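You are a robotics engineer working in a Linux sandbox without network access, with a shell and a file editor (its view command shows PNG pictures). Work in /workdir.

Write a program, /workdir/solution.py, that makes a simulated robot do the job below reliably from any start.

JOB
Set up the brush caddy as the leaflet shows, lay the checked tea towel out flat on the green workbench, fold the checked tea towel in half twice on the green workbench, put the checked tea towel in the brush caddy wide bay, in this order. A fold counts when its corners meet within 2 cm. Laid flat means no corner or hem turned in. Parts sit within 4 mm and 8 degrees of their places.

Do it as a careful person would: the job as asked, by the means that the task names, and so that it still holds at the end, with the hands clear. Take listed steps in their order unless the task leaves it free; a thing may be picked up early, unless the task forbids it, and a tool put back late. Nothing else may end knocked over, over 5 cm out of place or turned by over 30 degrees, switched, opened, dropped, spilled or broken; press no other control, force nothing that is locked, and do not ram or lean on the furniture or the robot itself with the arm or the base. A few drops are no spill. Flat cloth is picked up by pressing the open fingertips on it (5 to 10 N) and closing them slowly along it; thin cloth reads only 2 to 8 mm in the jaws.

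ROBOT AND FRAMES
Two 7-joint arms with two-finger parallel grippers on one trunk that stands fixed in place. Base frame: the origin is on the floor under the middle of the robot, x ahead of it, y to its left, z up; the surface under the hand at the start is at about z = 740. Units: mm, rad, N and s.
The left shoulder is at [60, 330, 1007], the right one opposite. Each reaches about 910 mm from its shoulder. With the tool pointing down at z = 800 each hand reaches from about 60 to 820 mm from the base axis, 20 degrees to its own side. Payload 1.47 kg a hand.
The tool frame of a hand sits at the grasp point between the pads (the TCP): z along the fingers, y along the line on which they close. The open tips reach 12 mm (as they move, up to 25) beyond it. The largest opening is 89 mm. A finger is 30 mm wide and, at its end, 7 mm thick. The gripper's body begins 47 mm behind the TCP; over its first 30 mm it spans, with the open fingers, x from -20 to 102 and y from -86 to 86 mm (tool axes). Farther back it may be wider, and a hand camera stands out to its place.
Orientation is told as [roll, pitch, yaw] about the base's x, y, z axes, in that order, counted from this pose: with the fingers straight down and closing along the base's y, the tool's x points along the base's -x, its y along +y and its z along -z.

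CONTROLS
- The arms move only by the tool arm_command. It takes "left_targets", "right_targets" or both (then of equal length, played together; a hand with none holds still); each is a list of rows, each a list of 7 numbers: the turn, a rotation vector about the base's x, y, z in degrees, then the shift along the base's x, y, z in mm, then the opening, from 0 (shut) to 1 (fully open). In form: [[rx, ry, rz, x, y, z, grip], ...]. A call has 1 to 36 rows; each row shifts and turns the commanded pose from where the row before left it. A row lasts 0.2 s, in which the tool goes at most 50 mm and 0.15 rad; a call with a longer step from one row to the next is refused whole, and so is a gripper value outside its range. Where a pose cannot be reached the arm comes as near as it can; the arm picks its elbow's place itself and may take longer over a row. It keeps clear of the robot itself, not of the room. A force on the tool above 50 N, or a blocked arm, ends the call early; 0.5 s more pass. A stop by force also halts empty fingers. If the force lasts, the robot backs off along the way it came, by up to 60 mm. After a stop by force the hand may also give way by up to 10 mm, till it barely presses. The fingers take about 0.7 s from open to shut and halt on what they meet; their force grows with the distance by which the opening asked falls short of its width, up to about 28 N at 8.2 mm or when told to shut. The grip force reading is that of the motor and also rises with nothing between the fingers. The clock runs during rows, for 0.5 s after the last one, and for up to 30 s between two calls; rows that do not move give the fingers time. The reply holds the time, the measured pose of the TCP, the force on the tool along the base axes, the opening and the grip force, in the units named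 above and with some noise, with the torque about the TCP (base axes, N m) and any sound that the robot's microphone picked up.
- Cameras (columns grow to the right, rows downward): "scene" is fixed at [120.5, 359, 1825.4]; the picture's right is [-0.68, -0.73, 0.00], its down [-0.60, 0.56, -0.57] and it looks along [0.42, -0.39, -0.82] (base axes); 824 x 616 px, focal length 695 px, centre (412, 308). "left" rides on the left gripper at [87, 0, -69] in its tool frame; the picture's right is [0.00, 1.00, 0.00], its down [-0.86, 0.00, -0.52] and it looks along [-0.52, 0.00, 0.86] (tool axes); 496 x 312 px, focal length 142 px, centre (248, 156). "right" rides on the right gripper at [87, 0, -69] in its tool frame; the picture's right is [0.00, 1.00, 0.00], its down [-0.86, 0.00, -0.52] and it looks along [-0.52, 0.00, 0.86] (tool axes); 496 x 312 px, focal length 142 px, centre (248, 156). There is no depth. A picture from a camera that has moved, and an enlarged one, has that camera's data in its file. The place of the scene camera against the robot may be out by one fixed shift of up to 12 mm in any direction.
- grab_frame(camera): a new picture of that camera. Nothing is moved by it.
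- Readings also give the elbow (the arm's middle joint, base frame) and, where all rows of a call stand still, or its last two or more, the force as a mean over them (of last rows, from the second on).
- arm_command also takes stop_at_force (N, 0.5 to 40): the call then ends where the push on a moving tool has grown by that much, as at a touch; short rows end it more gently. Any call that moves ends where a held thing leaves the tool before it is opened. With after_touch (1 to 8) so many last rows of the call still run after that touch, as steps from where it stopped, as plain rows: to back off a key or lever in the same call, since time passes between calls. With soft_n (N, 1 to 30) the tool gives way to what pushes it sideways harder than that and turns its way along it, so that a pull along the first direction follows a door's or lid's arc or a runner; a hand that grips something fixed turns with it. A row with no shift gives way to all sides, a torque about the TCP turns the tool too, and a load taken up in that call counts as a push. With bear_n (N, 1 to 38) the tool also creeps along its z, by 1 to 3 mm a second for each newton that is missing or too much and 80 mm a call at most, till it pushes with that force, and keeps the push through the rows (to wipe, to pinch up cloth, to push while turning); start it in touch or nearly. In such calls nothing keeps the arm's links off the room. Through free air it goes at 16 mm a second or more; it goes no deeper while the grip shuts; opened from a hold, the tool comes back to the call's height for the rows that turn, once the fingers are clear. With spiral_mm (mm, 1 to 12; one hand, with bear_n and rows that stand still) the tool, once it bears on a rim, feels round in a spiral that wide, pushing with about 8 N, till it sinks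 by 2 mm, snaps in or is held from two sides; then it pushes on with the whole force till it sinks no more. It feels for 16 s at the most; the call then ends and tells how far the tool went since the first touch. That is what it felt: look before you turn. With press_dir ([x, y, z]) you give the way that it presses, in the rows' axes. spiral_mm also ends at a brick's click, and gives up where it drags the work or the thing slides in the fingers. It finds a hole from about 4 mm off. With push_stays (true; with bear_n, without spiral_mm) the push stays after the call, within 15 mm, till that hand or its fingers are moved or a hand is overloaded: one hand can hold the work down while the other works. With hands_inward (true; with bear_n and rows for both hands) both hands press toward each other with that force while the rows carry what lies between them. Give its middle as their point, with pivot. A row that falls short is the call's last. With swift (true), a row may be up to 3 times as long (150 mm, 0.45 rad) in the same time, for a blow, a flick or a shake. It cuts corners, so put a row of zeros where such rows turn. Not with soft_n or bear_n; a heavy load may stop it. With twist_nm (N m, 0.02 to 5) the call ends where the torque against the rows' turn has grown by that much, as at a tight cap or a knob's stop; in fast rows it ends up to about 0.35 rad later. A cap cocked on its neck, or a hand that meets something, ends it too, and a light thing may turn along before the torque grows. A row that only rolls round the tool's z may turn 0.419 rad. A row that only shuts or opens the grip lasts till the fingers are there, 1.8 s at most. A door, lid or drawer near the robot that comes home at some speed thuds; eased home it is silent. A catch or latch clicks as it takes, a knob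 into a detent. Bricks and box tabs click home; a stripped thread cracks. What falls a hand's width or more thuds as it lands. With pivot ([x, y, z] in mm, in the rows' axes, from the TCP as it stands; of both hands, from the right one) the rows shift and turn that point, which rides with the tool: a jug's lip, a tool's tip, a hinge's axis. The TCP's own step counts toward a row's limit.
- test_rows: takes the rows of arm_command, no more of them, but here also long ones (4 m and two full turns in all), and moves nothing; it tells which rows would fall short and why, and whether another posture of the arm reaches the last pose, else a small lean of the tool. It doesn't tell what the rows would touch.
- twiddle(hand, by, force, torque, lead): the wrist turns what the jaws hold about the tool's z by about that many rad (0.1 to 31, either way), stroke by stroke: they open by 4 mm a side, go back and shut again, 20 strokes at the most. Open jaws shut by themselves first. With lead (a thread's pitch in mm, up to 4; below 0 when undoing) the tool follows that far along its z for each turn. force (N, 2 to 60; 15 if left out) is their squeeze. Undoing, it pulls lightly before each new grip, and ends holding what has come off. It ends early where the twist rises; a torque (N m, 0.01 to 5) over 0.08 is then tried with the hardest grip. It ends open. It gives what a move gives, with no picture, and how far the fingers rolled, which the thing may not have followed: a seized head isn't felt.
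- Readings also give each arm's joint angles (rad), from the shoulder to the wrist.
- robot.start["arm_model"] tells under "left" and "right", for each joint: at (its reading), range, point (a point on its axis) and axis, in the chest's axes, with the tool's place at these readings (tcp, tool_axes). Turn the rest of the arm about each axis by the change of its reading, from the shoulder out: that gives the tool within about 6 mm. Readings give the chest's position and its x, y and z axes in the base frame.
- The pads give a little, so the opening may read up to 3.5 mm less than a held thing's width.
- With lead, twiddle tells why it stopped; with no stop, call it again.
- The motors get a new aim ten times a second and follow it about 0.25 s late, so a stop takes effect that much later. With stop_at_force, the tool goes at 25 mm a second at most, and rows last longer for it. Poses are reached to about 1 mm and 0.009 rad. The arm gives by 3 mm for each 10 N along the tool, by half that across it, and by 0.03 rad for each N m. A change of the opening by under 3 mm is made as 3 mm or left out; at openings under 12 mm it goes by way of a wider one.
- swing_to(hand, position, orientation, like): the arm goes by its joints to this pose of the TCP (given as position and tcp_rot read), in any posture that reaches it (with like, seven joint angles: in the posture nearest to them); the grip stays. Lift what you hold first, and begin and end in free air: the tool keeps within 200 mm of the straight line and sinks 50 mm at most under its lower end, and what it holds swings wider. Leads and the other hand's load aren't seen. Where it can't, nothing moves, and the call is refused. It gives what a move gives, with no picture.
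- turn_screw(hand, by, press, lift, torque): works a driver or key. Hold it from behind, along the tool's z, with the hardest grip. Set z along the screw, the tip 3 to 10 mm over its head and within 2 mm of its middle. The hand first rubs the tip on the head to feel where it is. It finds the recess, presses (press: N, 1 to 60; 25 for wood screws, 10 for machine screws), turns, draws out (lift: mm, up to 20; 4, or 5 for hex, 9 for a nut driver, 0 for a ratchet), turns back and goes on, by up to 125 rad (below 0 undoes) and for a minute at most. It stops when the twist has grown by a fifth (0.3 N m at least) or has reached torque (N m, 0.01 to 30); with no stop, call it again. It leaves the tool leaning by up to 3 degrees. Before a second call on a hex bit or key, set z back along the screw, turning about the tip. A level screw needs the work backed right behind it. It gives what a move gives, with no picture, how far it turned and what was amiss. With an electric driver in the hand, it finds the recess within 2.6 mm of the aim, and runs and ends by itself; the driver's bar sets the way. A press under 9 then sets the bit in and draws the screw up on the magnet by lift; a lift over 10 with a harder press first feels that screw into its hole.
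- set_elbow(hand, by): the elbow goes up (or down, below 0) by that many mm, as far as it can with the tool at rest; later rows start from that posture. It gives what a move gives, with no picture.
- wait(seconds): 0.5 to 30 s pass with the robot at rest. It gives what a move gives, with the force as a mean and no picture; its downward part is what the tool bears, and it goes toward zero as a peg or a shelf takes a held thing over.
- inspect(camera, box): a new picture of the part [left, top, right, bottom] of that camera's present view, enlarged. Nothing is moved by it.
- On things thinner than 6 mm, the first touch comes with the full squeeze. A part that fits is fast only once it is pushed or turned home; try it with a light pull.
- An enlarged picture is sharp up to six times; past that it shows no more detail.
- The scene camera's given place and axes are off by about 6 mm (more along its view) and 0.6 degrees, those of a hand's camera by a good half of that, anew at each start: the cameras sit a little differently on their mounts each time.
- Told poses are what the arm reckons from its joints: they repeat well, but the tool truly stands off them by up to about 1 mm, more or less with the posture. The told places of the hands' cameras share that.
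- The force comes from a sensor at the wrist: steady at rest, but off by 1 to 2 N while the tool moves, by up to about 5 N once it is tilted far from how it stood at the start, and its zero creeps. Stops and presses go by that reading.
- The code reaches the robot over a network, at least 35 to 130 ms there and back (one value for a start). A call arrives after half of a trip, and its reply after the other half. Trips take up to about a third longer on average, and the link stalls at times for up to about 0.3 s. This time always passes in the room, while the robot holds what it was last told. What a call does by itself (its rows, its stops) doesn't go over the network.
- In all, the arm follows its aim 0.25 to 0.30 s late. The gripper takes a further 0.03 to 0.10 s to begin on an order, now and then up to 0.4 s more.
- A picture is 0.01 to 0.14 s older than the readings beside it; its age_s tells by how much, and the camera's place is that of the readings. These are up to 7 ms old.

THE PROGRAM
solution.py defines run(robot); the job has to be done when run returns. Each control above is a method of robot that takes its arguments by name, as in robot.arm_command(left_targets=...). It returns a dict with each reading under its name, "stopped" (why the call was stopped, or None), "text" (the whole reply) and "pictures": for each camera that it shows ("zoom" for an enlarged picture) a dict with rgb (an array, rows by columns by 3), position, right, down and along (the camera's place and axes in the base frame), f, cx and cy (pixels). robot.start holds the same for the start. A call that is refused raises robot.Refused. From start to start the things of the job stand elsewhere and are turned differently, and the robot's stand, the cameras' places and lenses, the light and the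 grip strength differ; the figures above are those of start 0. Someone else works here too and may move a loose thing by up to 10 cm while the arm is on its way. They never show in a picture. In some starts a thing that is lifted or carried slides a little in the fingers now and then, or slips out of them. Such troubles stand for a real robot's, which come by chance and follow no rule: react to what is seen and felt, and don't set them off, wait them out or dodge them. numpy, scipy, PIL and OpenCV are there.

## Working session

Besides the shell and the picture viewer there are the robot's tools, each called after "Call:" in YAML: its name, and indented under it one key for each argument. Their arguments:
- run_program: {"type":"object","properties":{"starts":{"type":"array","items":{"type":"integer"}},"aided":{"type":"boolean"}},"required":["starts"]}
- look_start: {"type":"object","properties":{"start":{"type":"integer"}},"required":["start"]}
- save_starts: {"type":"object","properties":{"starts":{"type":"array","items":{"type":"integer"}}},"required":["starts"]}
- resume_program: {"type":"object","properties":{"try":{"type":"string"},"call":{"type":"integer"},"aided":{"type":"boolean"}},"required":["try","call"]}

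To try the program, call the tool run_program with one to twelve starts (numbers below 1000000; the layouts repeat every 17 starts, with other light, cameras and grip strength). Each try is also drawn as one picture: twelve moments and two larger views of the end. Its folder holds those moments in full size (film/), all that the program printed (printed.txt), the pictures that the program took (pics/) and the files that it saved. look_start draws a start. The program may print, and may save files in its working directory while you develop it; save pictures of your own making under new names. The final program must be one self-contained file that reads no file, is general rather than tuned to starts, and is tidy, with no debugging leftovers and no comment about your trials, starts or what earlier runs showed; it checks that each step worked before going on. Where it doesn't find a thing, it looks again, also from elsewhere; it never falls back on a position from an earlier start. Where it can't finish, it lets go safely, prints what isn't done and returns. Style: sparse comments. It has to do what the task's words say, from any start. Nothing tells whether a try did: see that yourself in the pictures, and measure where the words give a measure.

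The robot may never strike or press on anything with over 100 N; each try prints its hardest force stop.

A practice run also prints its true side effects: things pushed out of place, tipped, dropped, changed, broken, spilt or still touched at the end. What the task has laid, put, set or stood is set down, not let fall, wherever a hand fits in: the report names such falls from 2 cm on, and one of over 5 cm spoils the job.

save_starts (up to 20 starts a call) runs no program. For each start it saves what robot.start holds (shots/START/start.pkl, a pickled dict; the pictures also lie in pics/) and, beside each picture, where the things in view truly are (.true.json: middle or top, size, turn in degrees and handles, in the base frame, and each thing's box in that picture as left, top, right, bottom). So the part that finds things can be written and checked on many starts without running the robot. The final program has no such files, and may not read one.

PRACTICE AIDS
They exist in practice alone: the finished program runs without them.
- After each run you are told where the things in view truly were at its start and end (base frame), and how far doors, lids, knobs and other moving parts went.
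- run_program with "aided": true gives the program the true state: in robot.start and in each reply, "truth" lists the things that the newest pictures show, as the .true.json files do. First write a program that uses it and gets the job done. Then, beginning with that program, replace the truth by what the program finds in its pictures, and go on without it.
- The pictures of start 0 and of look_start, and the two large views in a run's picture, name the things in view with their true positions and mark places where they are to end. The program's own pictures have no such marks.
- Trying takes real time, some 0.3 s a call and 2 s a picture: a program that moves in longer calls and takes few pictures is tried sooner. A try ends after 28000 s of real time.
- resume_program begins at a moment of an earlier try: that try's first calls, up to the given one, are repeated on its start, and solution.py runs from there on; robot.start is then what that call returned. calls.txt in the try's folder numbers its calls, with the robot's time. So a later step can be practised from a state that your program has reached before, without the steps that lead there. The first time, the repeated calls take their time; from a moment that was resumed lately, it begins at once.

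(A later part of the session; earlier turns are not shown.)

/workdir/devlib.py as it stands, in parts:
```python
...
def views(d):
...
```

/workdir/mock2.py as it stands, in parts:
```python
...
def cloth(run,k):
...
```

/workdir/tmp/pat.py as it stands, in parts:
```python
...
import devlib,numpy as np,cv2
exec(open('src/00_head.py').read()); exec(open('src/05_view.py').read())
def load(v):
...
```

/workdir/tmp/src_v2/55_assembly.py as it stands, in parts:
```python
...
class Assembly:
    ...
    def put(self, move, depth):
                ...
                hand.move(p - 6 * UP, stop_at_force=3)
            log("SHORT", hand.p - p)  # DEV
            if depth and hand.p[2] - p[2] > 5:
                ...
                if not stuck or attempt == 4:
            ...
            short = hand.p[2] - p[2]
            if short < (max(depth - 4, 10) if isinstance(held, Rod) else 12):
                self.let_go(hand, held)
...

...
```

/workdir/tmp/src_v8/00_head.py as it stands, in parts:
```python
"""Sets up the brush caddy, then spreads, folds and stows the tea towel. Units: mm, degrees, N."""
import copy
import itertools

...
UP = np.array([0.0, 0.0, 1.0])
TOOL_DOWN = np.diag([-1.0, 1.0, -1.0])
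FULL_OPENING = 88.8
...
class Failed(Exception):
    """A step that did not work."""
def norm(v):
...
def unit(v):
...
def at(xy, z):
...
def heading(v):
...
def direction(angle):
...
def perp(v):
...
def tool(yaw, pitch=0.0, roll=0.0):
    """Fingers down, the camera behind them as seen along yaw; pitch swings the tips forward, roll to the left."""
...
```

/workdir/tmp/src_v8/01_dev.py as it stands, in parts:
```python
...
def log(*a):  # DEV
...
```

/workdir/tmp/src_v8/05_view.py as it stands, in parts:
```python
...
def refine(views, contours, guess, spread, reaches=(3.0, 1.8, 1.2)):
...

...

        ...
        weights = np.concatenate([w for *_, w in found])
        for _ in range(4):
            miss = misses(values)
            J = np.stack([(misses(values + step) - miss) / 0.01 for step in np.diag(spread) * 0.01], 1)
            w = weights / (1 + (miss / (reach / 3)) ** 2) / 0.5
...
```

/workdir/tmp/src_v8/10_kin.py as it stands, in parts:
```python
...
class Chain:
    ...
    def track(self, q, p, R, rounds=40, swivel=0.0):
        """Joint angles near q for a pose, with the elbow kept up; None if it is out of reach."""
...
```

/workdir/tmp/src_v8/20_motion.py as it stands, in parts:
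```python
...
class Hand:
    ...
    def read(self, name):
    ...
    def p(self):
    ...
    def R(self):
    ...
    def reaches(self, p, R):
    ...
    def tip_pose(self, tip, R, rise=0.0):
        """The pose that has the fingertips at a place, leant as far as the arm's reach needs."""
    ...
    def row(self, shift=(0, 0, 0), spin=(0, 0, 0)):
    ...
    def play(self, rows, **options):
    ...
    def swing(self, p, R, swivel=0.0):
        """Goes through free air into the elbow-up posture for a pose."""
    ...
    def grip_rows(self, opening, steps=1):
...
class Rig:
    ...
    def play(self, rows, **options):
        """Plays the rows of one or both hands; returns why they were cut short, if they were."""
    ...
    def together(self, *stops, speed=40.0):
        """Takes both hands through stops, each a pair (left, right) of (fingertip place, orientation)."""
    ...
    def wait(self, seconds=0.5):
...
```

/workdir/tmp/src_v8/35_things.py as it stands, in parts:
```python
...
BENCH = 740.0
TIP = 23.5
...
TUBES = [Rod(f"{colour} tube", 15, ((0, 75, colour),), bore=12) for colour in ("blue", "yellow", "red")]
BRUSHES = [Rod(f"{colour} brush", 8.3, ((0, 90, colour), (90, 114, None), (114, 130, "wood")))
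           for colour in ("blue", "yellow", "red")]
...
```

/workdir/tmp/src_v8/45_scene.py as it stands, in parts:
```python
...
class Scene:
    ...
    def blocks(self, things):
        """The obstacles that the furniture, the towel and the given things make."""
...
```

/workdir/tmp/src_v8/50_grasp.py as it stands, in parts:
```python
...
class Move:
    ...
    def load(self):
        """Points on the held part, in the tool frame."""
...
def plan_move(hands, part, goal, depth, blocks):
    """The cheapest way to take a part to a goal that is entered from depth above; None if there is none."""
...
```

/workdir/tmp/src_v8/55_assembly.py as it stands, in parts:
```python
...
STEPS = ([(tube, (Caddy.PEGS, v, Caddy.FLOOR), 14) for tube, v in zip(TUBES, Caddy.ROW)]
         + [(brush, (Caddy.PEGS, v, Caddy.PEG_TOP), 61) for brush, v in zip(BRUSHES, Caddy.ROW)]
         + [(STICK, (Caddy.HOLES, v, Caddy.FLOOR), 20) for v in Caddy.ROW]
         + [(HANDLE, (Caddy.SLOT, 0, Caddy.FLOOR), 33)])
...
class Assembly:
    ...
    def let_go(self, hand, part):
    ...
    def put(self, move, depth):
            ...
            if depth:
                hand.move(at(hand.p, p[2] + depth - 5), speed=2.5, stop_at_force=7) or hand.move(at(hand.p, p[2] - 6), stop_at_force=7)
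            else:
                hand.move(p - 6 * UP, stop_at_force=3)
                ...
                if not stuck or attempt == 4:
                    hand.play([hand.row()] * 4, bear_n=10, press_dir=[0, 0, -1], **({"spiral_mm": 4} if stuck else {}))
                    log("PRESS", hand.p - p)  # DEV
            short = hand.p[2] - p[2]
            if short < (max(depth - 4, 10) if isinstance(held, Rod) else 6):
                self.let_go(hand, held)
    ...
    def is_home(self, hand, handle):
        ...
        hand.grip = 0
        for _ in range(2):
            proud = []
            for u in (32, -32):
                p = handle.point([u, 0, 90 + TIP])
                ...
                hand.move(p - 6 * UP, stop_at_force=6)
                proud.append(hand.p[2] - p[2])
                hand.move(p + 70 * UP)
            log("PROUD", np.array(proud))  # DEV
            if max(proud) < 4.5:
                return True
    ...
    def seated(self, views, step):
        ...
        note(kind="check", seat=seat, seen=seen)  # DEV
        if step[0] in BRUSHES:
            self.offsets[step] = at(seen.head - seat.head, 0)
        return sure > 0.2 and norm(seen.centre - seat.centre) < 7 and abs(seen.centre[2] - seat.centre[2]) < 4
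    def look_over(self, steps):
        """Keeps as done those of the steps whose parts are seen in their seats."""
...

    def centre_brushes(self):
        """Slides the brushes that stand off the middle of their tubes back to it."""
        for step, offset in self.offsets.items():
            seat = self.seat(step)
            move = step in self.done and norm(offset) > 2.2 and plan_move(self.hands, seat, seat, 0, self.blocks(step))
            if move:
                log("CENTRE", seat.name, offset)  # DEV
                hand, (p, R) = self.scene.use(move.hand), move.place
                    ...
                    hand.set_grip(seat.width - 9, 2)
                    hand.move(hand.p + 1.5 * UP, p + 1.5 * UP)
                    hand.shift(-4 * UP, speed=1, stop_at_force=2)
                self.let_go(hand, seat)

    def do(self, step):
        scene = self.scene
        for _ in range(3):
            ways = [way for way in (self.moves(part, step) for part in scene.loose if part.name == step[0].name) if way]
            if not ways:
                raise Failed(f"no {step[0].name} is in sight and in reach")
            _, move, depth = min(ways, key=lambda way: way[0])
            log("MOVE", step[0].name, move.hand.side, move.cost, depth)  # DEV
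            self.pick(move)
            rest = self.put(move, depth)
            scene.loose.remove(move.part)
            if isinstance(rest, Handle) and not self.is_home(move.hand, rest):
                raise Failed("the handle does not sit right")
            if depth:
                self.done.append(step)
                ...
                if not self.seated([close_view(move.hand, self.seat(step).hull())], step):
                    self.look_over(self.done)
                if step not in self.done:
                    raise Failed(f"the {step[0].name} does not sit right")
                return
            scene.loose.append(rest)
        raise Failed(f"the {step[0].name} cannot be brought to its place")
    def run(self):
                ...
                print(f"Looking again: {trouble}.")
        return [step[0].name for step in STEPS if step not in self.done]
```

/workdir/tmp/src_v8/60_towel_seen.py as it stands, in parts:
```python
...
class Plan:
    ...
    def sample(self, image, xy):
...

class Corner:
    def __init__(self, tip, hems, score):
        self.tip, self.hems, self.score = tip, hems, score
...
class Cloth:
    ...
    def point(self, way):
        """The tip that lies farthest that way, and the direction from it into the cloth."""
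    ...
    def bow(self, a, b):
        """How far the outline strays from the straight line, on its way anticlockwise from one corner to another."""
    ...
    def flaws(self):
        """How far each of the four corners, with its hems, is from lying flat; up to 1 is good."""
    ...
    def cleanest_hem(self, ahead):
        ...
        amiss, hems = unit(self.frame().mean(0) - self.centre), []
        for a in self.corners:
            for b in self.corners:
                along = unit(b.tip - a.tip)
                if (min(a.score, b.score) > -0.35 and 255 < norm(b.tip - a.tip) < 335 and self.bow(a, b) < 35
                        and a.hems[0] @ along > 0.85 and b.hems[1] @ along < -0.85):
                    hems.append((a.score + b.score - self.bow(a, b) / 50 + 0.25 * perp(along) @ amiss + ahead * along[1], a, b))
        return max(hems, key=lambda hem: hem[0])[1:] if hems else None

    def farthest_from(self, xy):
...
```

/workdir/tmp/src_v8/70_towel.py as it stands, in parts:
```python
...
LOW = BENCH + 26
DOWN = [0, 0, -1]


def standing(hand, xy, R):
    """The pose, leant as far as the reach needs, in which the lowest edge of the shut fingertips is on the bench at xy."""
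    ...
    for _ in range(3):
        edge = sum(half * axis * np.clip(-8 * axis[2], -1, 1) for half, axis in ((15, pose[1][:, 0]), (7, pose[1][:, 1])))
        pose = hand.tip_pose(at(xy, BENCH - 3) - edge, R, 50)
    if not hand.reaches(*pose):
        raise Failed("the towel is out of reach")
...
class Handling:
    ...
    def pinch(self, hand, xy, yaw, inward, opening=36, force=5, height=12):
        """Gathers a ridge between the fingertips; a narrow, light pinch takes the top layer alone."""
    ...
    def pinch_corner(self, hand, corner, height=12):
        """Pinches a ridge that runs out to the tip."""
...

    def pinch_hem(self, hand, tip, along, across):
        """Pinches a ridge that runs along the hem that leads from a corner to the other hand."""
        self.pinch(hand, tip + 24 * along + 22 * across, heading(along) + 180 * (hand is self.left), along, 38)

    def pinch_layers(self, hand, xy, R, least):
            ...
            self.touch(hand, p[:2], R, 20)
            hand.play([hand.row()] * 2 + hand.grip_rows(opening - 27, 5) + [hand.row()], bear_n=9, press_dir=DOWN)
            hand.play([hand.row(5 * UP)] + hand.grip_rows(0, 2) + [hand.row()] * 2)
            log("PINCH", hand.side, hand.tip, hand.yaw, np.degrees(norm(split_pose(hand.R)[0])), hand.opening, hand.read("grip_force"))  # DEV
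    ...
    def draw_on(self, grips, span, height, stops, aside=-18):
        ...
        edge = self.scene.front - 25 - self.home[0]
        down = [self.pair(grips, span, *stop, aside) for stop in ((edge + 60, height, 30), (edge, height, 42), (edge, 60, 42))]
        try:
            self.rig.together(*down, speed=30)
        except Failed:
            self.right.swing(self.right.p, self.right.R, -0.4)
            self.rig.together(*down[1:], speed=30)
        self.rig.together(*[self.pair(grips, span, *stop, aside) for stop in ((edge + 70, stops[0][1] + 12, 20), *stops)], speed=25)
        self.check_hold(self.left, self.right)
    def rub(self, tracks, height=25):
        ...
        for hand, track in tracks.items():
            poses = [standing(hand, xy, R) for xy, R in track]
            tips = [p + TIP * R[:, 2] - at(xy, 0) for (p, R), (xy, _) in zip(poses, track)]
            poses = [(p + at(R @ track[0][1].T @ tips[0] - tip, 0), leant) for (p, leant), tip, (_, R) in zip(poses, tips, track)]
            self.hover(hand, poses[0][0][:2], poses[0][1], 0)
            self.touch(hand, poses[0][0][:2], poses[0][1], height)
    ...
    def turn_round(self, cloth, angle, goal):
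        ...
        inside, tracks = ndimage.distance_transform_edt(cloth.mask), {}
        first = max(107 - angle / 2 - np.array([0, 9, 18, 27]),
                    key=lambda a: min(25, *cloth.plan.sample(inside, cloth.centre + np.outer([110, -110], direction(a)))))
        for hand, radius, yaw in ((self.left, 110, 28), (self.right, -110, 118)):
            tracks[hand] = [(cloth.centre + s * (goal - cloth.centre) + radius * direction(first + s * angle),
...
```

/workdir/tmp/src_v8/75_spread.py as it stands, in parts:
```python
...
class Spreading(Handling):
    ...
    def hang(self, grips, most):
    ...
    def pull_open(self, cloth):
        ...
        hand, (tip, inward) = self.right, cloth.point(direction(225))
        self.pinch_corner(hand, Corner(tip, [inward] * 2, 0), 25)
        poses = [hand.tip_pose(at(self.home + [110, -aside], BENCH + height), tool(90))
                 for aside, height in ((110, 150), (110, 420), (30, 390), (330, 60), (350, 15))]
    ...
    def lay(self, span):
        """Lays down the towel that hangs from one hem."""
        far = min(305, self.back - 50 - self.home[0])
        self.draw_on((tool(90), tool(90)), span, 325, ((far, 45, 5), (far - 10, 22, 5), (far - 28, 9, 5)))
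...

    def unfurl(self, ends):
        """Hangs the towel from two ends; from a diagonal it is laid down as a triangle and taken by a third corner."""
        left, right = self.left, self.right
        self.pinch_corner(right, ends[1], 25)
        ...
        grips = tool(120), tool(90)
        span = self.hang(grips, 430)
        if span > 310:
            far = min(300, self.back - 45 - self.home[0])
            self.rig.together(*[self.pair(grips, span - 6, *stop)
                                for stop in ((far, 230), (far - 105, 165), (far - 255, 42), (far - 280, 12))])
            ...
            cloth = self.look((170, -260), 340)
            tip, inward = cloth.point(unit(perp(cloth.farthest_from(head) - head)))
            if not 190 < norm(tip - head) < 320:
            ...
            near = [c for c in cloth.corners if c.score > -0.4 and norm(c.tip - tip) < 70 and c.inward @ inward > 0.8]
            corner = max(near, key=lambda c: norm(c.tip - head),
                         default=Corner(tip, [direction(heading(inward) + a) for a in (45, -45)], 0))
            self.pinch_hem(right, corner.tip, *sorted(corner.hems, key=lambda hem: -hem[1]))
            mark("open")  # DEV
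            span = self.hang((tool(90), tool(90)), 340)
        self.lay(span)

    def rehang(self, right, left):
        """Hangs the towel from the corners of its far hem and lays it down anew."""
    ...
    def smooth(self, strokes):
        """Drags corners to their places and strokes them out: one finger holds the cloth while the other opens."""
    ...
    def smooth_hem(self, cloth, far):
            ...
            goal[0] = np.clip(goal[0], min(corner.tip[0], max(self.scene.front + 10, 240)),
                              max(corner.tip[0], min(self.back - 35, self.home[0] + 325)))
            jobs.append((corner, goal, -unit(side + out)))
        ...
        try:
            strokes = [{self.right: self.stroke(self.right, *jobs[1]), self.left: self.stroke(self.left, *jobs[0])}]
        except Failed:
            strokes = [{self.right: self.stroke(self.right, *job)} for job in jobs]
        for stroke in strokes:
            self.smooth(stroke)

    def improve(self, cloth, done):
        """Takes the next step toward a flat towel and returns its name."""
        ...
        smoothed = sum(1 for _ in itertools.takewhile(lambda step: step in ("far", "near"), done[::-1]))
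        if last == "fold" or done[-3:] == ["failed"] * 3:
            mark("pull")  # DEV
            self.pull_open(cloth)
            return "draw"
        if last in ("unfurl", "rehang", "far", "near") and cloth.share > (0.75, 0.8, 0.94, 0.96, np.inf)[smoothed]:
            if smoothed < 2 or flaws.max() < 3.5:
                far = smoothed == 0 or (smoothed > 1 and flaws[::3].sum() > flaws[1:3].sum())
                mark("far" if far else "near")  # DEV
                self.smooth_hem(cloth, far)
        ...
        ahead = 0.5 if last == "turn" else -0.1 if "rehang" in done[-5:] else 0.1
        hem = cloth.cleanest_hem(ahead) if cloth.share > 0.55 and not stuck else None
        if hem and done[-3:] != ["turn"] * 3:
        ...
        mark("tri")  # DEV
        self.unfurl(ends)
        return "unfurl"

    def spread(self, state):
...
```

```bash
cd /workdir; cat > tmp/ed1.py <<'EOF'
import re
def sub(path, old, new, n=1):
    t = open(path).read()
    assert t.count(old) == n, (path, t.count(old), old)
    open(path, "w").write(t.replace(old, new))
EOF
cat > tmp/ed2.py <<'EOF'
exec(open('tmp/ed1.py').read())
f='src/70_towel.py'
sub(f,'''DOWN = [0, 0, -1]


def standing''','''

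def lowest_edge(R):
    """The lowest edge of the shut fingertips, as counted from their middle."""
    return sum(half * axis * np.clip(-8 * axis[2], -1, 1) for half, axis in ((15, R[:, 0]), (7, R[:, 1])))


def standing''')
sub('src/00_head.py','''TOOL_DOWN = np''','''DOWN = [0, 0, -1]
TOOL_DOWN = np''')
sub('src/00_head.py','''import copy
''','''import contextlib
import copy
''')
sub(f,'''        edge = sum(half * axis * np.clip(-8 * axis[2], -1, 1) for half, axis in ((15, pose[1][:, 0]), (7, pose[1][:, 1])))
        pose = hand.tip_pose(at(xy, BENCH - 3) - edge, R, 50)
''','''        pose = hand.tip_pose(at(xy, BENCH - 3) - lowest_edge(pose[1]), R, 50)
''')
sub(f,'''            poses = [standing(hand, xy, R) for xy, R in track]
            tips = [p + TIP * R[:, 2] - at(xy, 0) for (p, R), (xy, _) in zip(poses, track)]
            poses = [(p + at(R @ track[0][1].T @ tips[0] - tip, 0), leant) for (p, leant), tip, (_, R) in zip(poses, tips, track)]
''','''            edge = track[0][1].T @ lowest_edge(standing(hand, *track[0])[1])
            poses = [hand.tip_pose(at(xy, BENCH - 3) - at(R @ edge, 0), R, 50) for xy, R in track]
            if not all(hand.reaches(*pose) for pose in poses):
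                raise Failed("the towel is out of reach")
            poses = [(p - lowest_edge(R)[2] * UP, R) for p, R in poses]
''')
sub(f,'''        down = [self.pair(grips, span, *stop, aside) for stop in ((edge + 60, height, 30), (edge, height, 42), (edge, 60, 42))]
        try:
            self.rig.together(*down, speed=30)
        except Failed:
            self.right.swing(self.right.p, self.right.R, -0.4)
            self.rig.together(*down[1:], speed=30)
''','''        for way, speed in ((((edge + 60, height, 30), (edge, height, 42)), 30), (((edge, 60, 42),), 22)):
            way = [self.pair(grips, span, *stop, aside) for stop in way]
            try:
                self.rig.together(*way, speed=speed)
            except Failed:
                self.right.swing(self.right.p, self.right.R, -0.4)
                self.rig.together(way[-1], speed=speed)
            self.rig.wait()
''')
sub(f,'''    def pinch_hem(self, hand, tip, along, across):
        """Pinches a ridge that runs along the hem that leads from a corner to the other hand."""
        self.pinch(hand, tip + 24 * along + 22 * across, heading(along) + 180 * (hand is self.left), along, 38)
''','''    def pinch_hem(self, hand, tip, along, across, depth=22, force=5):
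        """Pinches a ridge that runs along the hem that leads from a corner to the other hand."""
        self.pinch(hand, tip + 24 * along + depth * across, heading(along) + 180 * (hand is self.left), along, 38, force)
''')
sub(f,'''hand.grip_rows(opening - 27, 5) + [hand.row()], bear_n=9, press_dir=DOWN)
            hand.play([hand.row(5 * UP)]''','''hand.grip_rows(opening - 27, 5) + [hand.row()], bear_n=11, press_dir=DOWN)
            hand.play([hand.row(6 * UP)]''')
sub(f,'''        first = max(107 - angle / 2 - np.array([0, 9, 18, 27]),
                    key=lambda a: min(25, *cloth.plan.sample(inside, cloth.centre + np.outer([110, -110], direction(a)))))
''','''        firsts = 107 - angle / 2 + np.array([0, -9, -18, -27, 9, -36, 18, -45, 27, -54, 36, -63, 45])
        first = max((a for a in firsts if 30 < min(a, a + angle) and max(a, a + angle) < 160),
                    key=lambda a: min(25, *cloth.plan.sample(inside, cloth.centre + np.outer([110, -110], direction(a)))))
''')

f='src/75_spread.py'
sub(f,'''        self.pinch_corner(hand, Corner(tip, [inward] * 2, 0), 25)
''','''        self.pinch_hem(hand, tip, *squared(inward), depth=48, force=4)
''')
sub(f,'''far = min(305, self.back - 50''','''far = min(280, self.back - 50''')
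sub(f,'''    def unfurl(self, ends):
        """Hangs the towel from two ends; from a diagonal it is laid down as a triangle and taken by a third corner."""
''','''    def unfurl(self, ends, depth):
        """Hangs the towel from two ends; tells whether they span a diagonal.

        If so, it is laid down as a triangle and taken by the corner that lies on top, at that depth from the hem.
        """
''')
sub(f,'''        span = self.hang(grips, 430)
        if span > 310:
''','''        span = self.hang(grips, 430)
        diagonal = span > 310
        if diagonal:
''')
sub(f,'''cloth.point(unit(perp(cloth.farthest_from(head) - head)))''','''cloth.point(direction(heading(cloth.farthest_from(head) - head) + 68))''')
sub(f,'''            corner = max(near, key=lambda c: norm(c.tip - head),
                         default=Corner(tip, [direction(heading(inward) + a) for a in (45, -45)], 0))
            self.pinch_hem(right, corner.tip, *sorted(corner.hems, key=lambda hem: -hem[1]))
''','''            corner = max(near, key=lambda c: norm(c.tip - head), default=Corner(tip, squared(inward), 0))
            self.pinch_hem(right, corner.tip, *sorted(corner.hems, key=lambda hem: -hem[1]), depth=depth, force=4)
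''')
sub(f,'''            span = self.hang((tool(90), tool(90)), 340)
        self.lay(span)
''','''            span = self.hang((tool(90), tool(90)), 340)
        self.lay(span)
        return diagonal
''')
sub(f,'''self.home[0] + 325)))''','''self.home[0] + 335)))''')
sub(f,'''        try:
            strokes = [{self.right: self.stroke(self.right, *jobs[1]), self.left: self.stroke(self.left, *jobs[0])}]
        except Failed:
            strokes = [{self.right: self.stroke(self.right, *job)} for job in jobs]
        for stroke in strokes:
            self.smooth(stroke)
''','''        strokes = []
        try:
            strokes.append({self.right: self.stroke(self.right, *jobs[1]), self.left: self.stroke(self.left, *jobs[0])})
        except Failed:
            for job in jobs:
                with contextlib.suppress(Failed):
                    strokes.append({self.right: self.stroke(self.right, *job)})
        for stroke in strokes:
            self.smooth(stroke)
''')
sub(f,'''        if last == "fold" or done[-3:] == ["failed"] * 3:
''','''        if (last == "fold" and cloth.share < 0.65) or (last == "hang" and cloth.share < 0.5) or done[-3:] == ["failed"] * 3:
''')
sub(f,'''        if last in ("unfurl", "rehang", "far", "near") and cloth.share > (0.75, 0.8, 0.94, 0.96, np.inf)[smoothed]:
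            if smoothed < 2 or flaws.max() < 3.5:
                far = smoothed == 0 or (smoothed > 1 and flaws[::3].sum() > flaws[1:3].sum())
''','''        if last in ("fold", "unfurl", "hang", "rehang", "far", "near") and cloth.share > (0.72, 0.72, 0.8, 0.8, 0.96, np.inf)[smoothed]:
            if smoothed < 2 or flaws.max() < 3.5:
                far = smoothed % 2 == 0 if smoothed < 2 or cloth.share < 0.94 else flaws[::3].sum() > flaws[1:3].sum()
''')
sub(f,'''if cloth.share > 0.55 and not stuck''','''if cloth.share > 0.5 and not stuck''')
sub(f,'''        self.unfurl(ends)
        return "unfurl"
''','''        return "unfurl" if self.unfurl(ends, 49 if {"unfurl", "fold"} & set(done) else 22) else "hang"
''')

f='src/60_towel_seen.py'
sub(f,'''class Corner:
''','''def squared(inward):
    """The hems of a square corner with that bisector, the left one first."""
    return direction(heading(inward) + 45), direction(heading(inward) - 45)


class Corner:
''')
sub(f,'''        for a in self.corners:
            for b in self.corners:
                along = unit(b.tip - a.tip)
                if (min(a.score, b.score) > -0.35 and 255 < norm(b.tip - a.tip) < 335 and self.bow(a, b) < 35
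                        and a.hems[0] @ along > 0.85 and b.hems[1] @ along < -0.85):
                    hems.append((a.score + b.score - self.bow(a, b) / 50 + 0.25 * perp(along) @ amiss + ahead * along[1], a, b))
''','''        for a, b in itertools.permutations(self.corners, 2):
            along = unit(b.tip - a.tip)
            if 255 < norm(b.tip - a.tip) < 335 and self.bow(a, b) < 35:
                sides = (a, a.hems[0] @ along, (along, perp(along))), (b, -b.hems[1] @ along, (perp(along), -along))
                pair = [c if c.score > -0.35 and fit > 0.85 else Corner(c.tip, square, min(c.score, -0.6)) for c, fit, square in sides]
                worse, better = sorted(c.score for c in pair)
                if worse > -0.35 or (worse > -1.5 and better > -0.1):
                    hems.append((worse + better - self.bow(a, b) / 50 + 0.25 * perp(along) @ amiss + ahead * along[1], *pair))
''')

f='src/55_assembly.py'
sub(f,'''                hand.move(at(hand.p, p[2] + depth - 5), speed=2.5, stop_at_force=7) or hand.move(at(hand.p, p[2] - 6), stop_at_force=7)
''','''                if not hand.move(at(hand.p, min(hand.p[2] - 1, p[2] + depth - 5)), speed=2.5, stop_at_force=7):
                    hand.move(at(hand.p, p[2] - 6), stop_at_force=7)
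''')
sub(f,'''bear_n=10, press_dir=[0, 0, -1], **''','''bear_n=10, press_dir=DOWN, **''')
sub(f,'''if isinstance(held, Rod) else 6):''','''if isinstance(held, Rod) else 12):''')
sub(f,'''        for _ in range(2):
            proud = []
''','''        for _ in range(4):
            proud = []
''')
sub(f,'''                proud.append(hand.p[2] - p[2])
''','''                proud.append(hand.p[2] - p[2])
                if proud[-1] > 3:
                    hand.play([hand.row()] * 4, bear_n=15, press_dir=DOWN)
''')
sub(f,'''        if step[0] in BRUSHES:
            self.offsets[step]''','''        if isinstance(seat, Rod):
            self.offsets[step]''')
sub(f,'''    def centre_brushes(self):
        """Slides the brushes that stand off the middle of their tubes back to it."""
        for step, offset in self.offsets.items():
            seat = self.seat(step)
            move = step in self.done and norm(offset) > 2.2 and plan_move(self.hands, seat, seat, 0, self.blocks(step))
            if move:
''','''    def centre_brushes(self, tolerance):
        """Slides the brushes that stand off the middle of their tubes back to it; tells whether there were any."""
        middle, moved = sum(self.offsets[step] for step in self.done if step[0] in TUBES) / len(TUBES) / 2, False
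        for step in (step for step in self.done if step[0] in BRUSHES):
            seat, offset = self.seat(step), self.offsets[step]
            move = norm(offset - middle) > tolerance and plan_move(self.hands, seat, seat, 0, self.blocks(step))
            if move:
''')
sub(f,'''                    hand.move(hand.p + 1.5 * UP, p + 1.5 * UP)
''','''                    hand.move(hand.p + 1.5 * UP, p + middle + 1.5 * UP)
''')
sub(f,'''                self.let_go(hand, seat)

''','''                self.let_go(hand, seat)
                moved = True
        return moved

    def check(self, tolerance):
        """Looks the caddy over and centres its brushes; returns the names of the parts that are not in place."""
        for _ in range(3):
            self.look_over(self.done)
            if not self.centre_brushes(tolerance):
                break
        return self.missing()

    def missing(self):
        return [step[0].name for step in STEPS if step not in self.done]

''')
sub(f,'''                self.look_over(self.done)
                self.centre_brushes()
                if len(self.done) == len(STEPS):
                    break
''','''                if not self.check(2.7):
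                    break
''')
sub(f,'''        return [step[0].name for step in STEPS if step not in self.done]
''','''        return self.missing()
''', 2)
sub(f,'''    def missing(self):
        return self.missing()
''','''    def missing(self):
        return [step[0].name for step in STEPS if step not in self.done]
''')
EOF
python3 tmp/ed2.py && sed -n 1,143p src/05_view.py && cat src/45_scene.py src/40_vantage.py
```

```text
# ---------------------------------------------------------------- pictures

class Lens:
    """What is learnt about a hand camera: how it truly sits (a turn and a shift in its own axes) and its colour cast."""

    def __init__(self):
        self.error = np.zeros(6)
        self.cast = np.zeros(2)


def lookup(image, pixels):
    flat = np.float32(pixels).reshape(-1, 2)
    padded = np.vstack([flat, np.zeros((512 - len(flat) % 512, 2), np.float32)]).reshape(-1, 512, 2)
    values = cv2.remap(image, padded, None, cv2.INTER_LINEAR, borderMode=cv2.BORDER_REPLICATE)
    return values.reshape(-1, *image.shape[2:])[:len(flat)].reshape(pixels.shape[:-1] + image.shape[2:])


class View:
    """A picture with the geometry of its camera."""

    def __init__(self, data, lens=None):
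        self.rgb = np.ascontiguousarray(data["rgb"])
        self.smooth = cv2.GaussianBlur(np.float32(self.rgb), (0, 0), 0.8)
        self.level = cv2.blur(self.smooth, (9, 9)) + 8
        self.height, self.width = self.rgb.shape[:2]
        self.f, self.centre = float(data["f"]), np.array([data["cx"], data["cy"]], float) - 0.5
        u, _, vt = np.linalg.svd(np.array([data["right"], data["down"], data["along"]], float).T)
        self.told = np.array(data["position"], float), u @ vt
        self.lens = lens or Lens()
        self.maps, self.hidden = {}, None

    @property
    def eye(self):
        return self.told[0] + self.told[1] @ self.lens.error[3:]

    @property
    def axes(self):
        return self.told[1] @ cv2.Rodrigues(self.lens.error[:3])[0]

    def project(self, points):
        local = (np.asarray(points, float) - self.eye) @ self.axes
        return self.centre + self.f * local[..., :2] / np.maximum(local[..., 2:], 1.0)

    def inside(self, pixels, margin=0.0):
        u, v = pixels[..., 0], pixels[..., 1]
        framed = (u >= margin) & (v >= margin) & (u <= self.width - 1 - margin) & (v <= self.height - 1 - margin)
        return framed if self.hidden is None else framed & (lookup(self.hidden, pixels) == 0)

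    def without(self, bodies):
        """The view less what is behind the bodies, each a convex set of points."""
        view = copy.copy(self)
        view.hidden = np.zeros((self.height, self.width), np.uint8) if self.hidden is None else self.hidden.copy()
        for points in bodies:
            ahead = points[(points - self.eye) @ self.axes[:, 2] > 15]
            if len(ahead) > 2:
                cv2.fillConvexPoly(view.hidden, cv2.convexHull(np.int32(self.project(ahead))), 1)
        return view

    def across(self, points, tangents):
        """Where contour points appear, and a step of one millimetre across the contour, to its left."""
        pixels = self.project(points)
        along = self.project(points + tangents) - pixels
        scale = self.f / np.maximum((points - self.eye) @ self.axes[:, 2], 1.0)
        return pixels, along[:, ::-1] * [1, -1] * (scale / (np.linalg.norm(along, axis=1) + 1e-9))[:, None]

    def contrast(self, pixels, steps, signs, level):
        """The step in colour over each point; with a sign, only a step to brighter or darker on the left counts."""
        steps = steps * (np.maximum(0.5 * np.linalg.norm(steps, axis=-1), 1.3) / np.linalg.norm(steps, axis=-1))[..., None]
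        change = (lookup(self.smooth, pixels + steps) - lookup(self.smooth, pixels - steps)) / level
        grey = change.mean(-1)
        plain = np.sqrt(grey ** 2 + 4 * ((change - grey[..., None]) ** 2).mean(-1))
        return np.where(signs == 0, plain, signs * grey) * self.inside(pixels, 3)

    def edges(self, points, tangents, signs, reach):
        """The strongest edge within reach of each contour point: its pixel, the step across it and a weight."""
        pixels, steps = self.across(points, tangents)
        offsets = np.linspace(-reach, reach, 25)
        strength = self.contrast(pixels[:, None] + offsets[:, None] * steps[:, None], steps[:, None], signs[:, None],
                                 lookup(self.level, pixels)[:, None])
        inner = strength[:, 1:-1]
        peaks = np.where((inner >= strength[:, :-2]) & (inner >= strength[:, 2:]), np.maximum(inner, 0), 0)
        k = 1 + np.argmax(np.sqrt(peaks) * (1 - 0.5 * (offsets[1:-1] / reach) ** 2), axis=1)
        a, b, c = (strength[np.arange(len(k)), k + i] for i in (-1, 0, 1))
        shift = offsets[k] + np.clip((a - c) / np.minimum(a - 2 * b + c, -1e-6) / 2, -0.5, 0.5) * reach / 12
        weights = np.clip((peaks[np.arange(len(k)), k - 1] - 0.05) / 0.12, 0, 1)
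        return pixels + shift[:, None] * steps, steps / (steps ** 2).sum(1, keepdims=True), weights


def arc(centre, u, v, radius, start, end, n, sign=0):
    """A contour round centre from u toward v, as points, tangents and the sign of its contrast."""
    angles = np.radians(start + (end - start) * (np.arange(n) + 0.5) / n)[:, None]
    return (centre + radius * (np.cos(angles) * u + np.sin(angles) * v),
            np.cos(angles) * v - np.sin(angles) * u, np.full(n, sign))


def ring(centre, radius, n=24, sign=0):
    return arc(centre, *np.eye(3)[:2], radius, 0, 360, n, sign)


def line(a, b, n, sign=0):
    return a + np.outer((np.arange(n) + 0.5) / n, b - a), np.tile(unit(b - a), (n, 1)), np.full(n, sign)


def joined(*contours):
    return tuple(np.concatenate(parts) for parts in zip(*contours))


def slide(views, contours, guess, reach):
    """The guess shifted in its first two values to where its contours meet the most edge."""
    shifts = np.stack(np.meshgrid(*[np.arange(-reach, reach + 0.1, 1.0)] * 2), -1).reshape(-1, 2)
    score = np.zeros(len(shifts))
    for view in views:
        points, tangents, signs = contours(guess, view)
        pixels = view.project(points + np.c_[shifts, np.zeros(len(shifts))][:, None])
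        strength = view.contrast(pixels, view.across(points, tangents)[1], signs, lookup(view.level, pixels))
        score += np.clip(strength, -0.2, 0.35).sum(1)
    return np.r_[guess[:2] + shifts[score.argmax()], guess[2:]]


def refine(views, contours, guess, spread, reaches=(3.0, 1.8, 1.2)):
    """Fits the values behind contours(values, view) to the edges; returns them and the share of points that agree."""
    values = guess = np.array(guess, float)
    spread = np.array(spread, float)

    def misses(x):
        shapes = [contours(x, view)[0] for view in views]
        return np.concatenate([((view.project(points) - pixels) * steps).sum(1)
                               for view, points, (pixels, steps, _) in zip(views, shapes, found)])

    for reach in reaches:
        found = [view.edges(*contours(values, view), reach) for view in views]
        weights = np.concatenate([w for *_, w in found])
        for _ in range(4):
            miss = misses(values)
            J = np.stack([(misses(values + step) - miss) / 0.01 for step in np.diag(spread) * 0.01], 1)
            w = weights / (1 + (miss / (reach / 3)) ** 2) / 0.5
            values = values - spread * np.linalg.solve(J.T @ (J * w[:, None]) + np.eye(len(values)),
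                                                       J.T @ (w * miss) + (values - guess) / spread)
    agree = (weights * (np.abs(misses(values)) < 0.7)).sum()
    seen = sum(view.inside(view.project(contours(values, view)[0]), 3).sum() for view in views)
    return values, agree / max(seen, len(weights) / 3)


# ---------------------------------------------------------------- the scene

class Scene:
    """Where the things are, as last seen."""
    LOW, HIGH = (170, -680), (900, 380)

    def __init__(self, rig):
        self.rig = rig
        self.caddy = self.board = self.leaflet = self.heap = None
        self.front = self.left_edge = None
        self.loose, self.doubted = [], []
        self.calibrated = set()
        self.surveys = 0

    def park(self, hand):
        p = hand.chain.shoulder + [300, np.sign(hand.chain.shoulder[1]) * 110, 90]
        if norm(hand.p - p) > 20:
            hand.move(hand.leaning(at(hand.p, max(hand.p[2], CRUISE)), hand.R, hand.p))
            hand.travel(p, tool(hand.bearing(p) + 180))

    def use(self, hand):
        self.park(self.rig.left if hand is self.rig.right else self.rig.right)
        return hand

    def wide_views(self):
        """Pictures of the bench from several places, a little different each time."""
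        left, right = self.rig.left, self.rig.right
        jog = at(35 * direction(137 * self.surveys), 0) * (self.surveys > 0)
        self.surveys += 1
        views = {left: [], right: []}
        TRUTH["tag"] = "wide"  # DEV
        for hand, eye, R in ((left, (520, 130, 470), tool(180, -15)), (right, (470, -330, 470), tool(180, -13)),
                             (right, (520, -330, 470), tool(180, -42)), (right, (290, -70, 400), tool(-20, 10))):
            self.use(hand).travel(*hand.leaning(*eye_at(eye + BENCH * UP + jog, R), eye + BENCH * UP))
            views[hand] += panorama(hand) if R[2, 2] < -0.9 else [hand.picture([100, 0, 396, 186])]
        TRUTH["tag"] = ""  # DEV
        for hand in views:
            hand.lens.cast = bench_cast(views[hand])
        return views

    def find(self, kind, space, least):
        fits = [(score, *thing.fitted(space.views)) for score, thing in kind.candidates(space, 3) if score > least]
        if not fits:
            return None
        score, thing, share = max(fits, key=lambda fit: fit[0] * (fit[2] + 0.1))
        log("FIND", kind.__name__, score, share, thing.xy, thing.yaw)  # DEV
        return thing

    def survey(self):
        """Finds everything but the small parts; returns what it saw."""
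        views = self.wide_views()
        every = sum(views.values(), [])
        self.caddy = self.find(Caddy, Space(every, self.LOW, self.HIGH), 0.2)
        if self.caddy is None:
            raise Failed("the caddy is not to be seen")
        for hand in (self.rig.right, self.rig.left):
            if hand not in self.calibrated:
                self.caddy = calibrate(self.use(hand), self.caddy, views[hand])
                self.calibrated.add(hand)
        space = self.on_bench(Space(every, self.LOW, self.HIGH))
        self.caddy = self.caddy.fitted(every, 2.0, 1.0, 0.3)[0] if self.surveys > 1 else self.caddy
        self.board = self.find(Board, space.within(~self.caddy.covers(space.xy, 30)), 0.12) or self.board
        behind = (self.board or self.caddy).xy[0] + 50
        self.leaflet = self.find(Leaflet, Space(every, (behind, -800), (1000, 330)), 0.3) or self.leaflet
        plan = Plan(views[self.rig.right][:4], (220, -750), (730, 50), BENCH + 10)
        self.heap = Cloth(plan, ~np.any([thing.covers(plan.xy, 12) for thing in self.furniture()], 0))
        return space

    def on_bench(self, space):
        """Finds the bench's front and left edges; returns the space over it."""
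        labels, _ = ndimage.label(ndimage.binary_opening(space.level(BENCH)[COLOURS.index("bench")] > 0.5, iterations=4))
        sizes = np.bincount(labels.ravel())
        sizes[0] = 0
        x, y = space.xy[sizes[labels] > sizes.max() / 8].T
        self.front, self.left_edge = np.percentile(x, 0.3) + 1, np.percentile(y, 99.7) - 3
        log("BENCH", self.front, self.left_edge)  # DEV
        return space.within((space.xy[..., 0] > self.front) & (space.xy[..., 1] < self.left_edge))

    def furniture(self):
        return [thing for thing in (self.caddy, self.board, self.leaflet) if thing]

    def obstacles(self):
        """The blocks of the furniture, with the caddy set up."""
        return np.array([b for thing in self.furniture() + [part.standing(self.caddy, foot) for part, foot, _ in STEPS]
                         for b in thing.blocks()])

    def floor(self, point):
        for thing in (self.caddy, self.board):
            if thing and thing.covers(point):
                return BENCH + thing.SOLID[0][4]
        return BENCH

    def settled(self, rod):
        """The rod set level on what is under it, if it is nearly so."""
        axis = UP if rod.upright else at(rod.axis, 0)
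        level = rod.placed(rod.centre + (self.floor(rod.centre) - rod.floor) * UP, axis)
        return level if norm(level.centre - rod.centre) < 8 and norm(level.axis - rod.axis) < 0.15 else rod

    def is_doubted(self, part):
        return any(norm(centre - part.centre) < 8 for centre in self.doubted)

    def find_parts(self, space, kind, count, taken):
        """The likeliest parts of a kind that are not where other things are."""
        if kind is HANDLE:
            handle = self.find(Handle, space, 0.1)
            if handle:
                handle.rise = self.floor(handle.centre) - BENCH
            return [handle.fitted(space.views, 2.0)[0]] if handle else []
        hidden = (35 if kind.length > 100 else 0, 0)
        fits = [rod.fitted(space.views, hidden=hidden if rod.upright else (0, 0)) for rod in kind.candidates(space, count + 2)]
        found = []
        for rod, sure in sorted(fits, key=lambda fit: self.is_doubted(fit[0]) - fit[1]):
            printed = self.leaflet and self.leaflet.covers(rod.centre, -5)
            others = np.array([b for other in found + taken for b in other.blocks()]).reshape(-1, 9)
            if sure > 0.15 and not printed and clearance(np.linspace(rod.foot, rod.head, 9), others) > 0:
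                found.append(self.settled(rod))
                log("PART", kind.name, sure, rod.centre, rod.axis * 100, true_miss(found[-1]))  # DEV
        return found[:count]

    def blocks(self, things):
        """The obstacles that the furniture, the towel and the given things make."""
        blocks = [b for thing in self.furniture() + things for b in thing.blocks()]
        if self.heap.found:
            inside = ndimage.distance_transform_edt(self.heap.mask)[::12, ::12]
            for xy, depth in zip(self.heap.plan.xy[::12, ::12][inside > 4], inside[inside > 4]):
                if all(clearance(at(xy, BENCH)[None], np.array(rod.blocks())) > 8 for rod in self.loose if not rod.upright):
                    blocks.append(block(xy, (0, 0), BENCH + min(depth, 35), radius=4))
        return np.array(blocks)


# ---------------------------------------------------------------- taking pictures

CAMERA_AXES = np.array([[0.0, 1, 0], [-0.857, 0, -0.515], [-0.515, 0, 0.857]])
CRUISE = BENCH + 225


def zoom(hand, points, margin=25.0):
    """An enlarged picture that holds the points."""
    whole = hand.rig.robot.start["pictures"][hand.side]
    size = np.array(whole["rgb"].shape[1::-1])
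    local = ((np.array(points) - hand.p) @ hand.R - CAMERA) @ CAMERA_AXES.T
    depth = np.maximum(local[:, 2:], 30)
    pixels, room = size / 2 + whole["f"] * local[:, :2] / depth, margin * whole["f"] / depth
    low, high = (pixels - room).min(0), (pixels + room).max(0)
    box = size * np.clip(((high - low) / size).max(), 0.2, 1)
    corner = np.clip((low + high - box) / 2, 0, size - box)
    return hand.picture([*corner, *(corner + box)])


def panorama(hand):
    """Four pictures that cover what the fingers leave free."""
    return [hand.picture([u, v, u + 149, v + 94]) for u in (100, 247) for v in (0, 90)]


def eye_at(eye, R):
    return np.asarray(eye, float) - R @ CAMERA, R


def look_down(hand, target, distance, yaw, slant=0):
    """Takes the camera over the target, slanted as little from the given slant as its reach needs."""
    axis = at(-perp(direction(hand.bearing(target))), 0)
    for angle in sorted(range(-30, 55, 6), key=lambda a: abs(a - slant)):
        lean = turn(axis, angle)
        p, R = eye_at(target + lean @ UP * distance, lean @ tool(yaw, -10))
        p[2] = max(p[2], CRUISE)
        if hand.reaches(p, R):
            return hand.travel(p, R)
    raise Failed("the camera cannot get there")


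def calibrate(hand, caddy, far_views):
    """Learns how the camera sits from pictures of the caddy's holes and pegs; returns the caddy."""
    lens, rims = hand.lens, joined(Caddy.HOLE_RIMS, Caddy.PEG_RIMS)
    target, views, marks = caddy.point([95, 0, 25]), [], []
    for off, slant in ((90, 0), (180, 0), (180, 24), (270, 0)):
        look_down(hand, target, 260, hand.bearing(target) + off, slant)
        views.append(zoom(hand, caddy.point(grid([45, 150], [-90, 90], 25)), 8))
        x = slide(views[-1:], lambda x, view: Caddy(*x).carry(rims), np.r_[caddy.xy, caddy.yaw], 14)
        marks.append(views[-1].project(Caddy(*x).point(rims[0])))

    def contours(x, view):
        lens.error = x[4:]
        return Caddy(*x[:4]).carry(rims)

    def misses(x):
        shapes = [contours(x, view)[0] for view in views]
        return np.r_[np.ravel([view.project(points) - mark for view, points, mark in zip(views, shapes, marks)]) / 15,
                     (x - guess) / spread]

    guess = np.r_[caddy.xy, caddy.yaw, 0, lens.error]
    spread = np.r_[20, 20, 5, 1, [0.006] * 3, [3.5] * 3]
    x, _ = refine(views, contours, least_squares(misses, guess, x_scale=spread).x, spread, (3, 3, 2, 1.2))
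    x, _ = refine(views + far_views, contours, x, spread, (4, 3, 2, 1.2))
    x, share = refine(views, contours, x, spread / 1000, (1.2,))
    log("CAL", hand.side, x[:4], np.degrees(x[4:7]) * 10, x[7:], share)  # DEV
    lens.error = x[4:] if share > 0.6 else guess[4:]
    if share <= 0.6:
        raise Failed("the caddy is not where it was seen")
    return Caddy(*x[:4])
```

```bash
cd /workdir; cat tmp/closes.py; grep -l stowed runs/08[0-9]*/*/log.txt runs/08[0-9]*/log.txt 2>/dev/null | head -30; ls runs | tail -20
```

```text
import sys,cv2,glob,pickle,numpy as np
"""closes.py 'run:start ...' [W] [cols]: close pictures"""
ims=[]; W=int(sys.argv[2]) if len(sys.argv)>2 else 600; c=int(sys.argv[3]) if len(sys.argv)>3 else 4
for spec in sys.argv[1].split():
    r,s=spec.split(':'); d=f'runs/{r}_start{s}'
    fs=[f for f in sorted(glob.glob(d+'/pics/*.png'),key=lambda f:int(f.split('/')[-1].split('_')[0])) if '/000_' not in f]
    with open(d+'/views.pkl','rb') as f:
        while True:
            try: v=pickle.load(f)
            except EOFError: break
            if v['tag']=='close' and v['n']<=len(fs):
                im=cv2.resize(cv2.imread(fs[v['n']-1]),(W,W*5//6),interpolation=cv2.INTER_AREA); cv2.putText(im,spec,(2,20),0,.7,(0,255,255),2); ims.append(im)
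while len(ims)%c: ims.append(ims[0]*0)
cv2.imwrite('tmp/m.png',np.vstack([np.hstack(ims[i:i+c]) for i in range(0,len(ims),c)]))
runs/087_start1/log.txt
runs/087_start5/log.txt
runs/087_start7/log.txt
079_start8
080_start10
081_start10
082_start0
083_start0
084_start0
085_start0
086_start0
087_start1
087_start10
087_start11
087_start12
087_start13
087_start16
087_start2
087_start4
087_start5
087_start7
087_start8
087_start9
```

```bash
cd /workdir; grep -l stowed runs/*/log.txt | tr '\n' ' '; echo; cat > tmp/lastclose.py <<'EOF'
import sys,cv2,glob,pickle,numpy as np
ims=[]; W=420; c=4
for d in sys.argv[1:]:
    d=d.replace('/log.txt','')
    fs=[f for f in sorted(glob.glob(d+'/pics/*.png'),key=lambda f:int(f.split('/')[-1].split('_')[0])) if '/000_' not in f]
    vs=[]
    with open(d+'/views.pkl','rb') as f:
        while True:
            try: v=pickle.load(f)
            except EOFError: break
            if v['tag']=='close' and v['n']<=len(fs): vs.append(v)
    if not vs: continue
    im=cv2.resize(cv2.imread(fs[vs[-1]['n']-1]),(W,W*5//6),interpolation=cv2.INTER_AREA); cv2.putText(im,d[5:],(2,20),0,.7,(0,255,255),2); ims.append(im)
while len(ims)%c: ims.append(ims[0]*0)
cv2.imwrite('tmp/m.png',np.vstack([np.hstack(ims[i:i+c]) for i in range(0,len(ims),c)]))
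EOF
python3 tmp/lastclose.py $(grep -l stowed runs/*/log.txt); sed -n 1,120p src/35_things.py
```

```text
runs/076_start8/log.txt runs/077_start14/log.txt runs/079_start0/log.txt runs/079_start13/log.txt runs/079_start14/log.txt runs/087_start1/log.txt runs/087_start5/log.txt runs/087_start7/log.txt 
# ---------------------------------------------------------------- the things

BENCH = 740.0
TIP = 23.5


def block(centre, half, top, yaw=0.0, radius=0.0, slope=0.0):
    """An obstacle that rises from the bench: a rounded rectangle and its top, which may slope along it."""
    return np.array([centre[0], centre[1], half[0], half[1], *direction(yaw), radius, top, slope])


class Rod:
    """A round part. Its bands are (from, to, colour) along the axis, from the foot."""

    def __init__(self, name, radius, bands, bore=0.0):
        self.name, self.radius, self.bands, self.bore = name, radius, bands, bore
        self.length, self.width = bands[-1][1], 2 * radius
        self.colour = bands[0][2]
        self.centre, self.axis = None, UP

    def placed(self, centre, axis=UP):
        rod = copy.copy(self)
        rod.centre, rod.axis = np.array(centre, float), unit(axis)
        return rod

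    def standing(self, on, foot):
        return self.placed(on.point(foot) + self.length / 2 * UP)

    def moved(self, p, R):
        return self.placed(p + R @ self.centre, R @ self.axis)

    def end(self, sign):
        return self.centre + sign * self.axis * self.length / 2

    @property
    def foot(self):
        return self.end(-1)

    @property
    def head(self):
        return self.end(1)

    @property
    def upright(self):
        return self.axis[2] > 0.9

    def blocks(self):
        half = norm((self.head - self.centre)[:2])
        top = self.centre[2] + abs(self.axis[2]) * self.length / 2 + self.radius * norm(self.axis[:2])
        return [block(self.centre, (half, 0), top, heading(self.axis), self.radius + 1)]

    @property
    def floor(self):
        return self.centre[2] - (self.length / 2 if self.upright else self.radius)

    def frames(self):
        """All the orientations in which it looks the same; their z is its axis."""
        y = np.array([0.0, 1, 0]) if self.upright else unit(np.cross(UP, self.axis))
        x = unit(np.cross(y, self.axis))
        frame = np.array([x, np.cross(self.axis, x), self.axis]).T
        if self.upright:
            return [frame @ turn(UP, spin) for spin in range(0, 360, 15)]
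        frames = [frame, frame @ turn(UP, 180)]
        return frames + [f @ turn([0, 1, 0], 180) for f in frames if self.bore]

    def holds(self):
        """Ways to grip it: a cost and the tool's pose in its frame."""
        ways = []
        if self.upright:
            for pitch in (0, 10, -10, 20, -20, 32, -32, 44):
                for cost, depth in ((0, 16), (1, 10), (4, 4)):
                    ways.append((cost + (pitch / 12) ** 2, pitch, depth + 8 * (self.length > 100), 13))
        else:
            for pitch in (35, 45, 60, 74, 82, 90, 105, 120, -60, -74, -82, -90, -105, -120):
                sin, cos = np.abs(direction(pitch))[::-1]
                ahead = TIP - (self.radius - 2.5 - 15 * cos) / sin
                for depth in np.arange(10, 43 if self.bore else 66, 9):
                    ways.append((abs(depth - 22) / 15 + (abs(pitch) - 35) / 10, pitch, depth + 13 * direction(pitch)[0], ahead))
        return [(cost, (self.length / 2 - depth) * UP - ahead * tool(0, pitch)[:, 2], tool(0, pitch))
                for cost, pitch, depth, ahead in ways]

    def hull(self):
        rings = np.vstack([circle(self.radius, z) for z in np.linspace(-0.5, 0.5, 7) * self.length])
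        return self.centre + rings @ self.frames()[0].T

    def facing(self, view):
        """Directions across the axis, toward the camera and sideways, and the half angle of the side in view."""
        offset = view.eye - self.centre
        offset = offset - self.axis * (offset @ self.axis)
        toward = unit(offset + 1e-3 * view.axes[:, 0])
        return toward, np.cross(self.axis, toward), np.degrees(np.arccos(self.radius / max(norm(offset), self.radius + 0.1)))

    def contours(self, view, hidden, like):
        """What shows of its outline, bands and ends, but for the lengths hidden at its foot and head."""
        toward, side, half = self.facing(view)
        low, high = hidden[0], self.length - hidden[1]
        parts = []
        for sign in (-1, 1):
            edge = self.foot + self.radius * (turn(self.axis, sign * half) @ toward)
            parts.append(line(edge + (low + 2) * self.axis, edge + (high - 2) * self.axis, 12))
        for height in [band[0] for band in self.bands] + [self.length]:
            if low <= height <= high:
                parts.append(arc(self.foot + height * self.axis, toward, side, self.radius, -65, 65, 10))
        for sign, covered in ((1, hidden[1]), (-1, hidden[0])):
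            if not covered and sign * unit(view.eye - like.end(sign)) @ like.axis > 0.35:
                end = self.end(sign)
                parts.append(arc(end, toward, side, self.radius, 80, 280, 16))
                if self.bore:
                    parts.append(arc(end, toward, sign * side, self.bore, 0, 360, 24, -1))
        return joined(*parts)

    def likeness(self, views, hidden=(0, 0)):
        """How well the colours on it agree with the pictures, from 0 to 1."""
        sums = {}
        for view in views:
            toward, side, half = self.facing(view)
            for low, high, colour in self.bands:
                low, high = max(low, hidden[0]) + 3, min(high, self.length - hidden[1]) - 3
                if colour is None or high <= low:
                    continue
```

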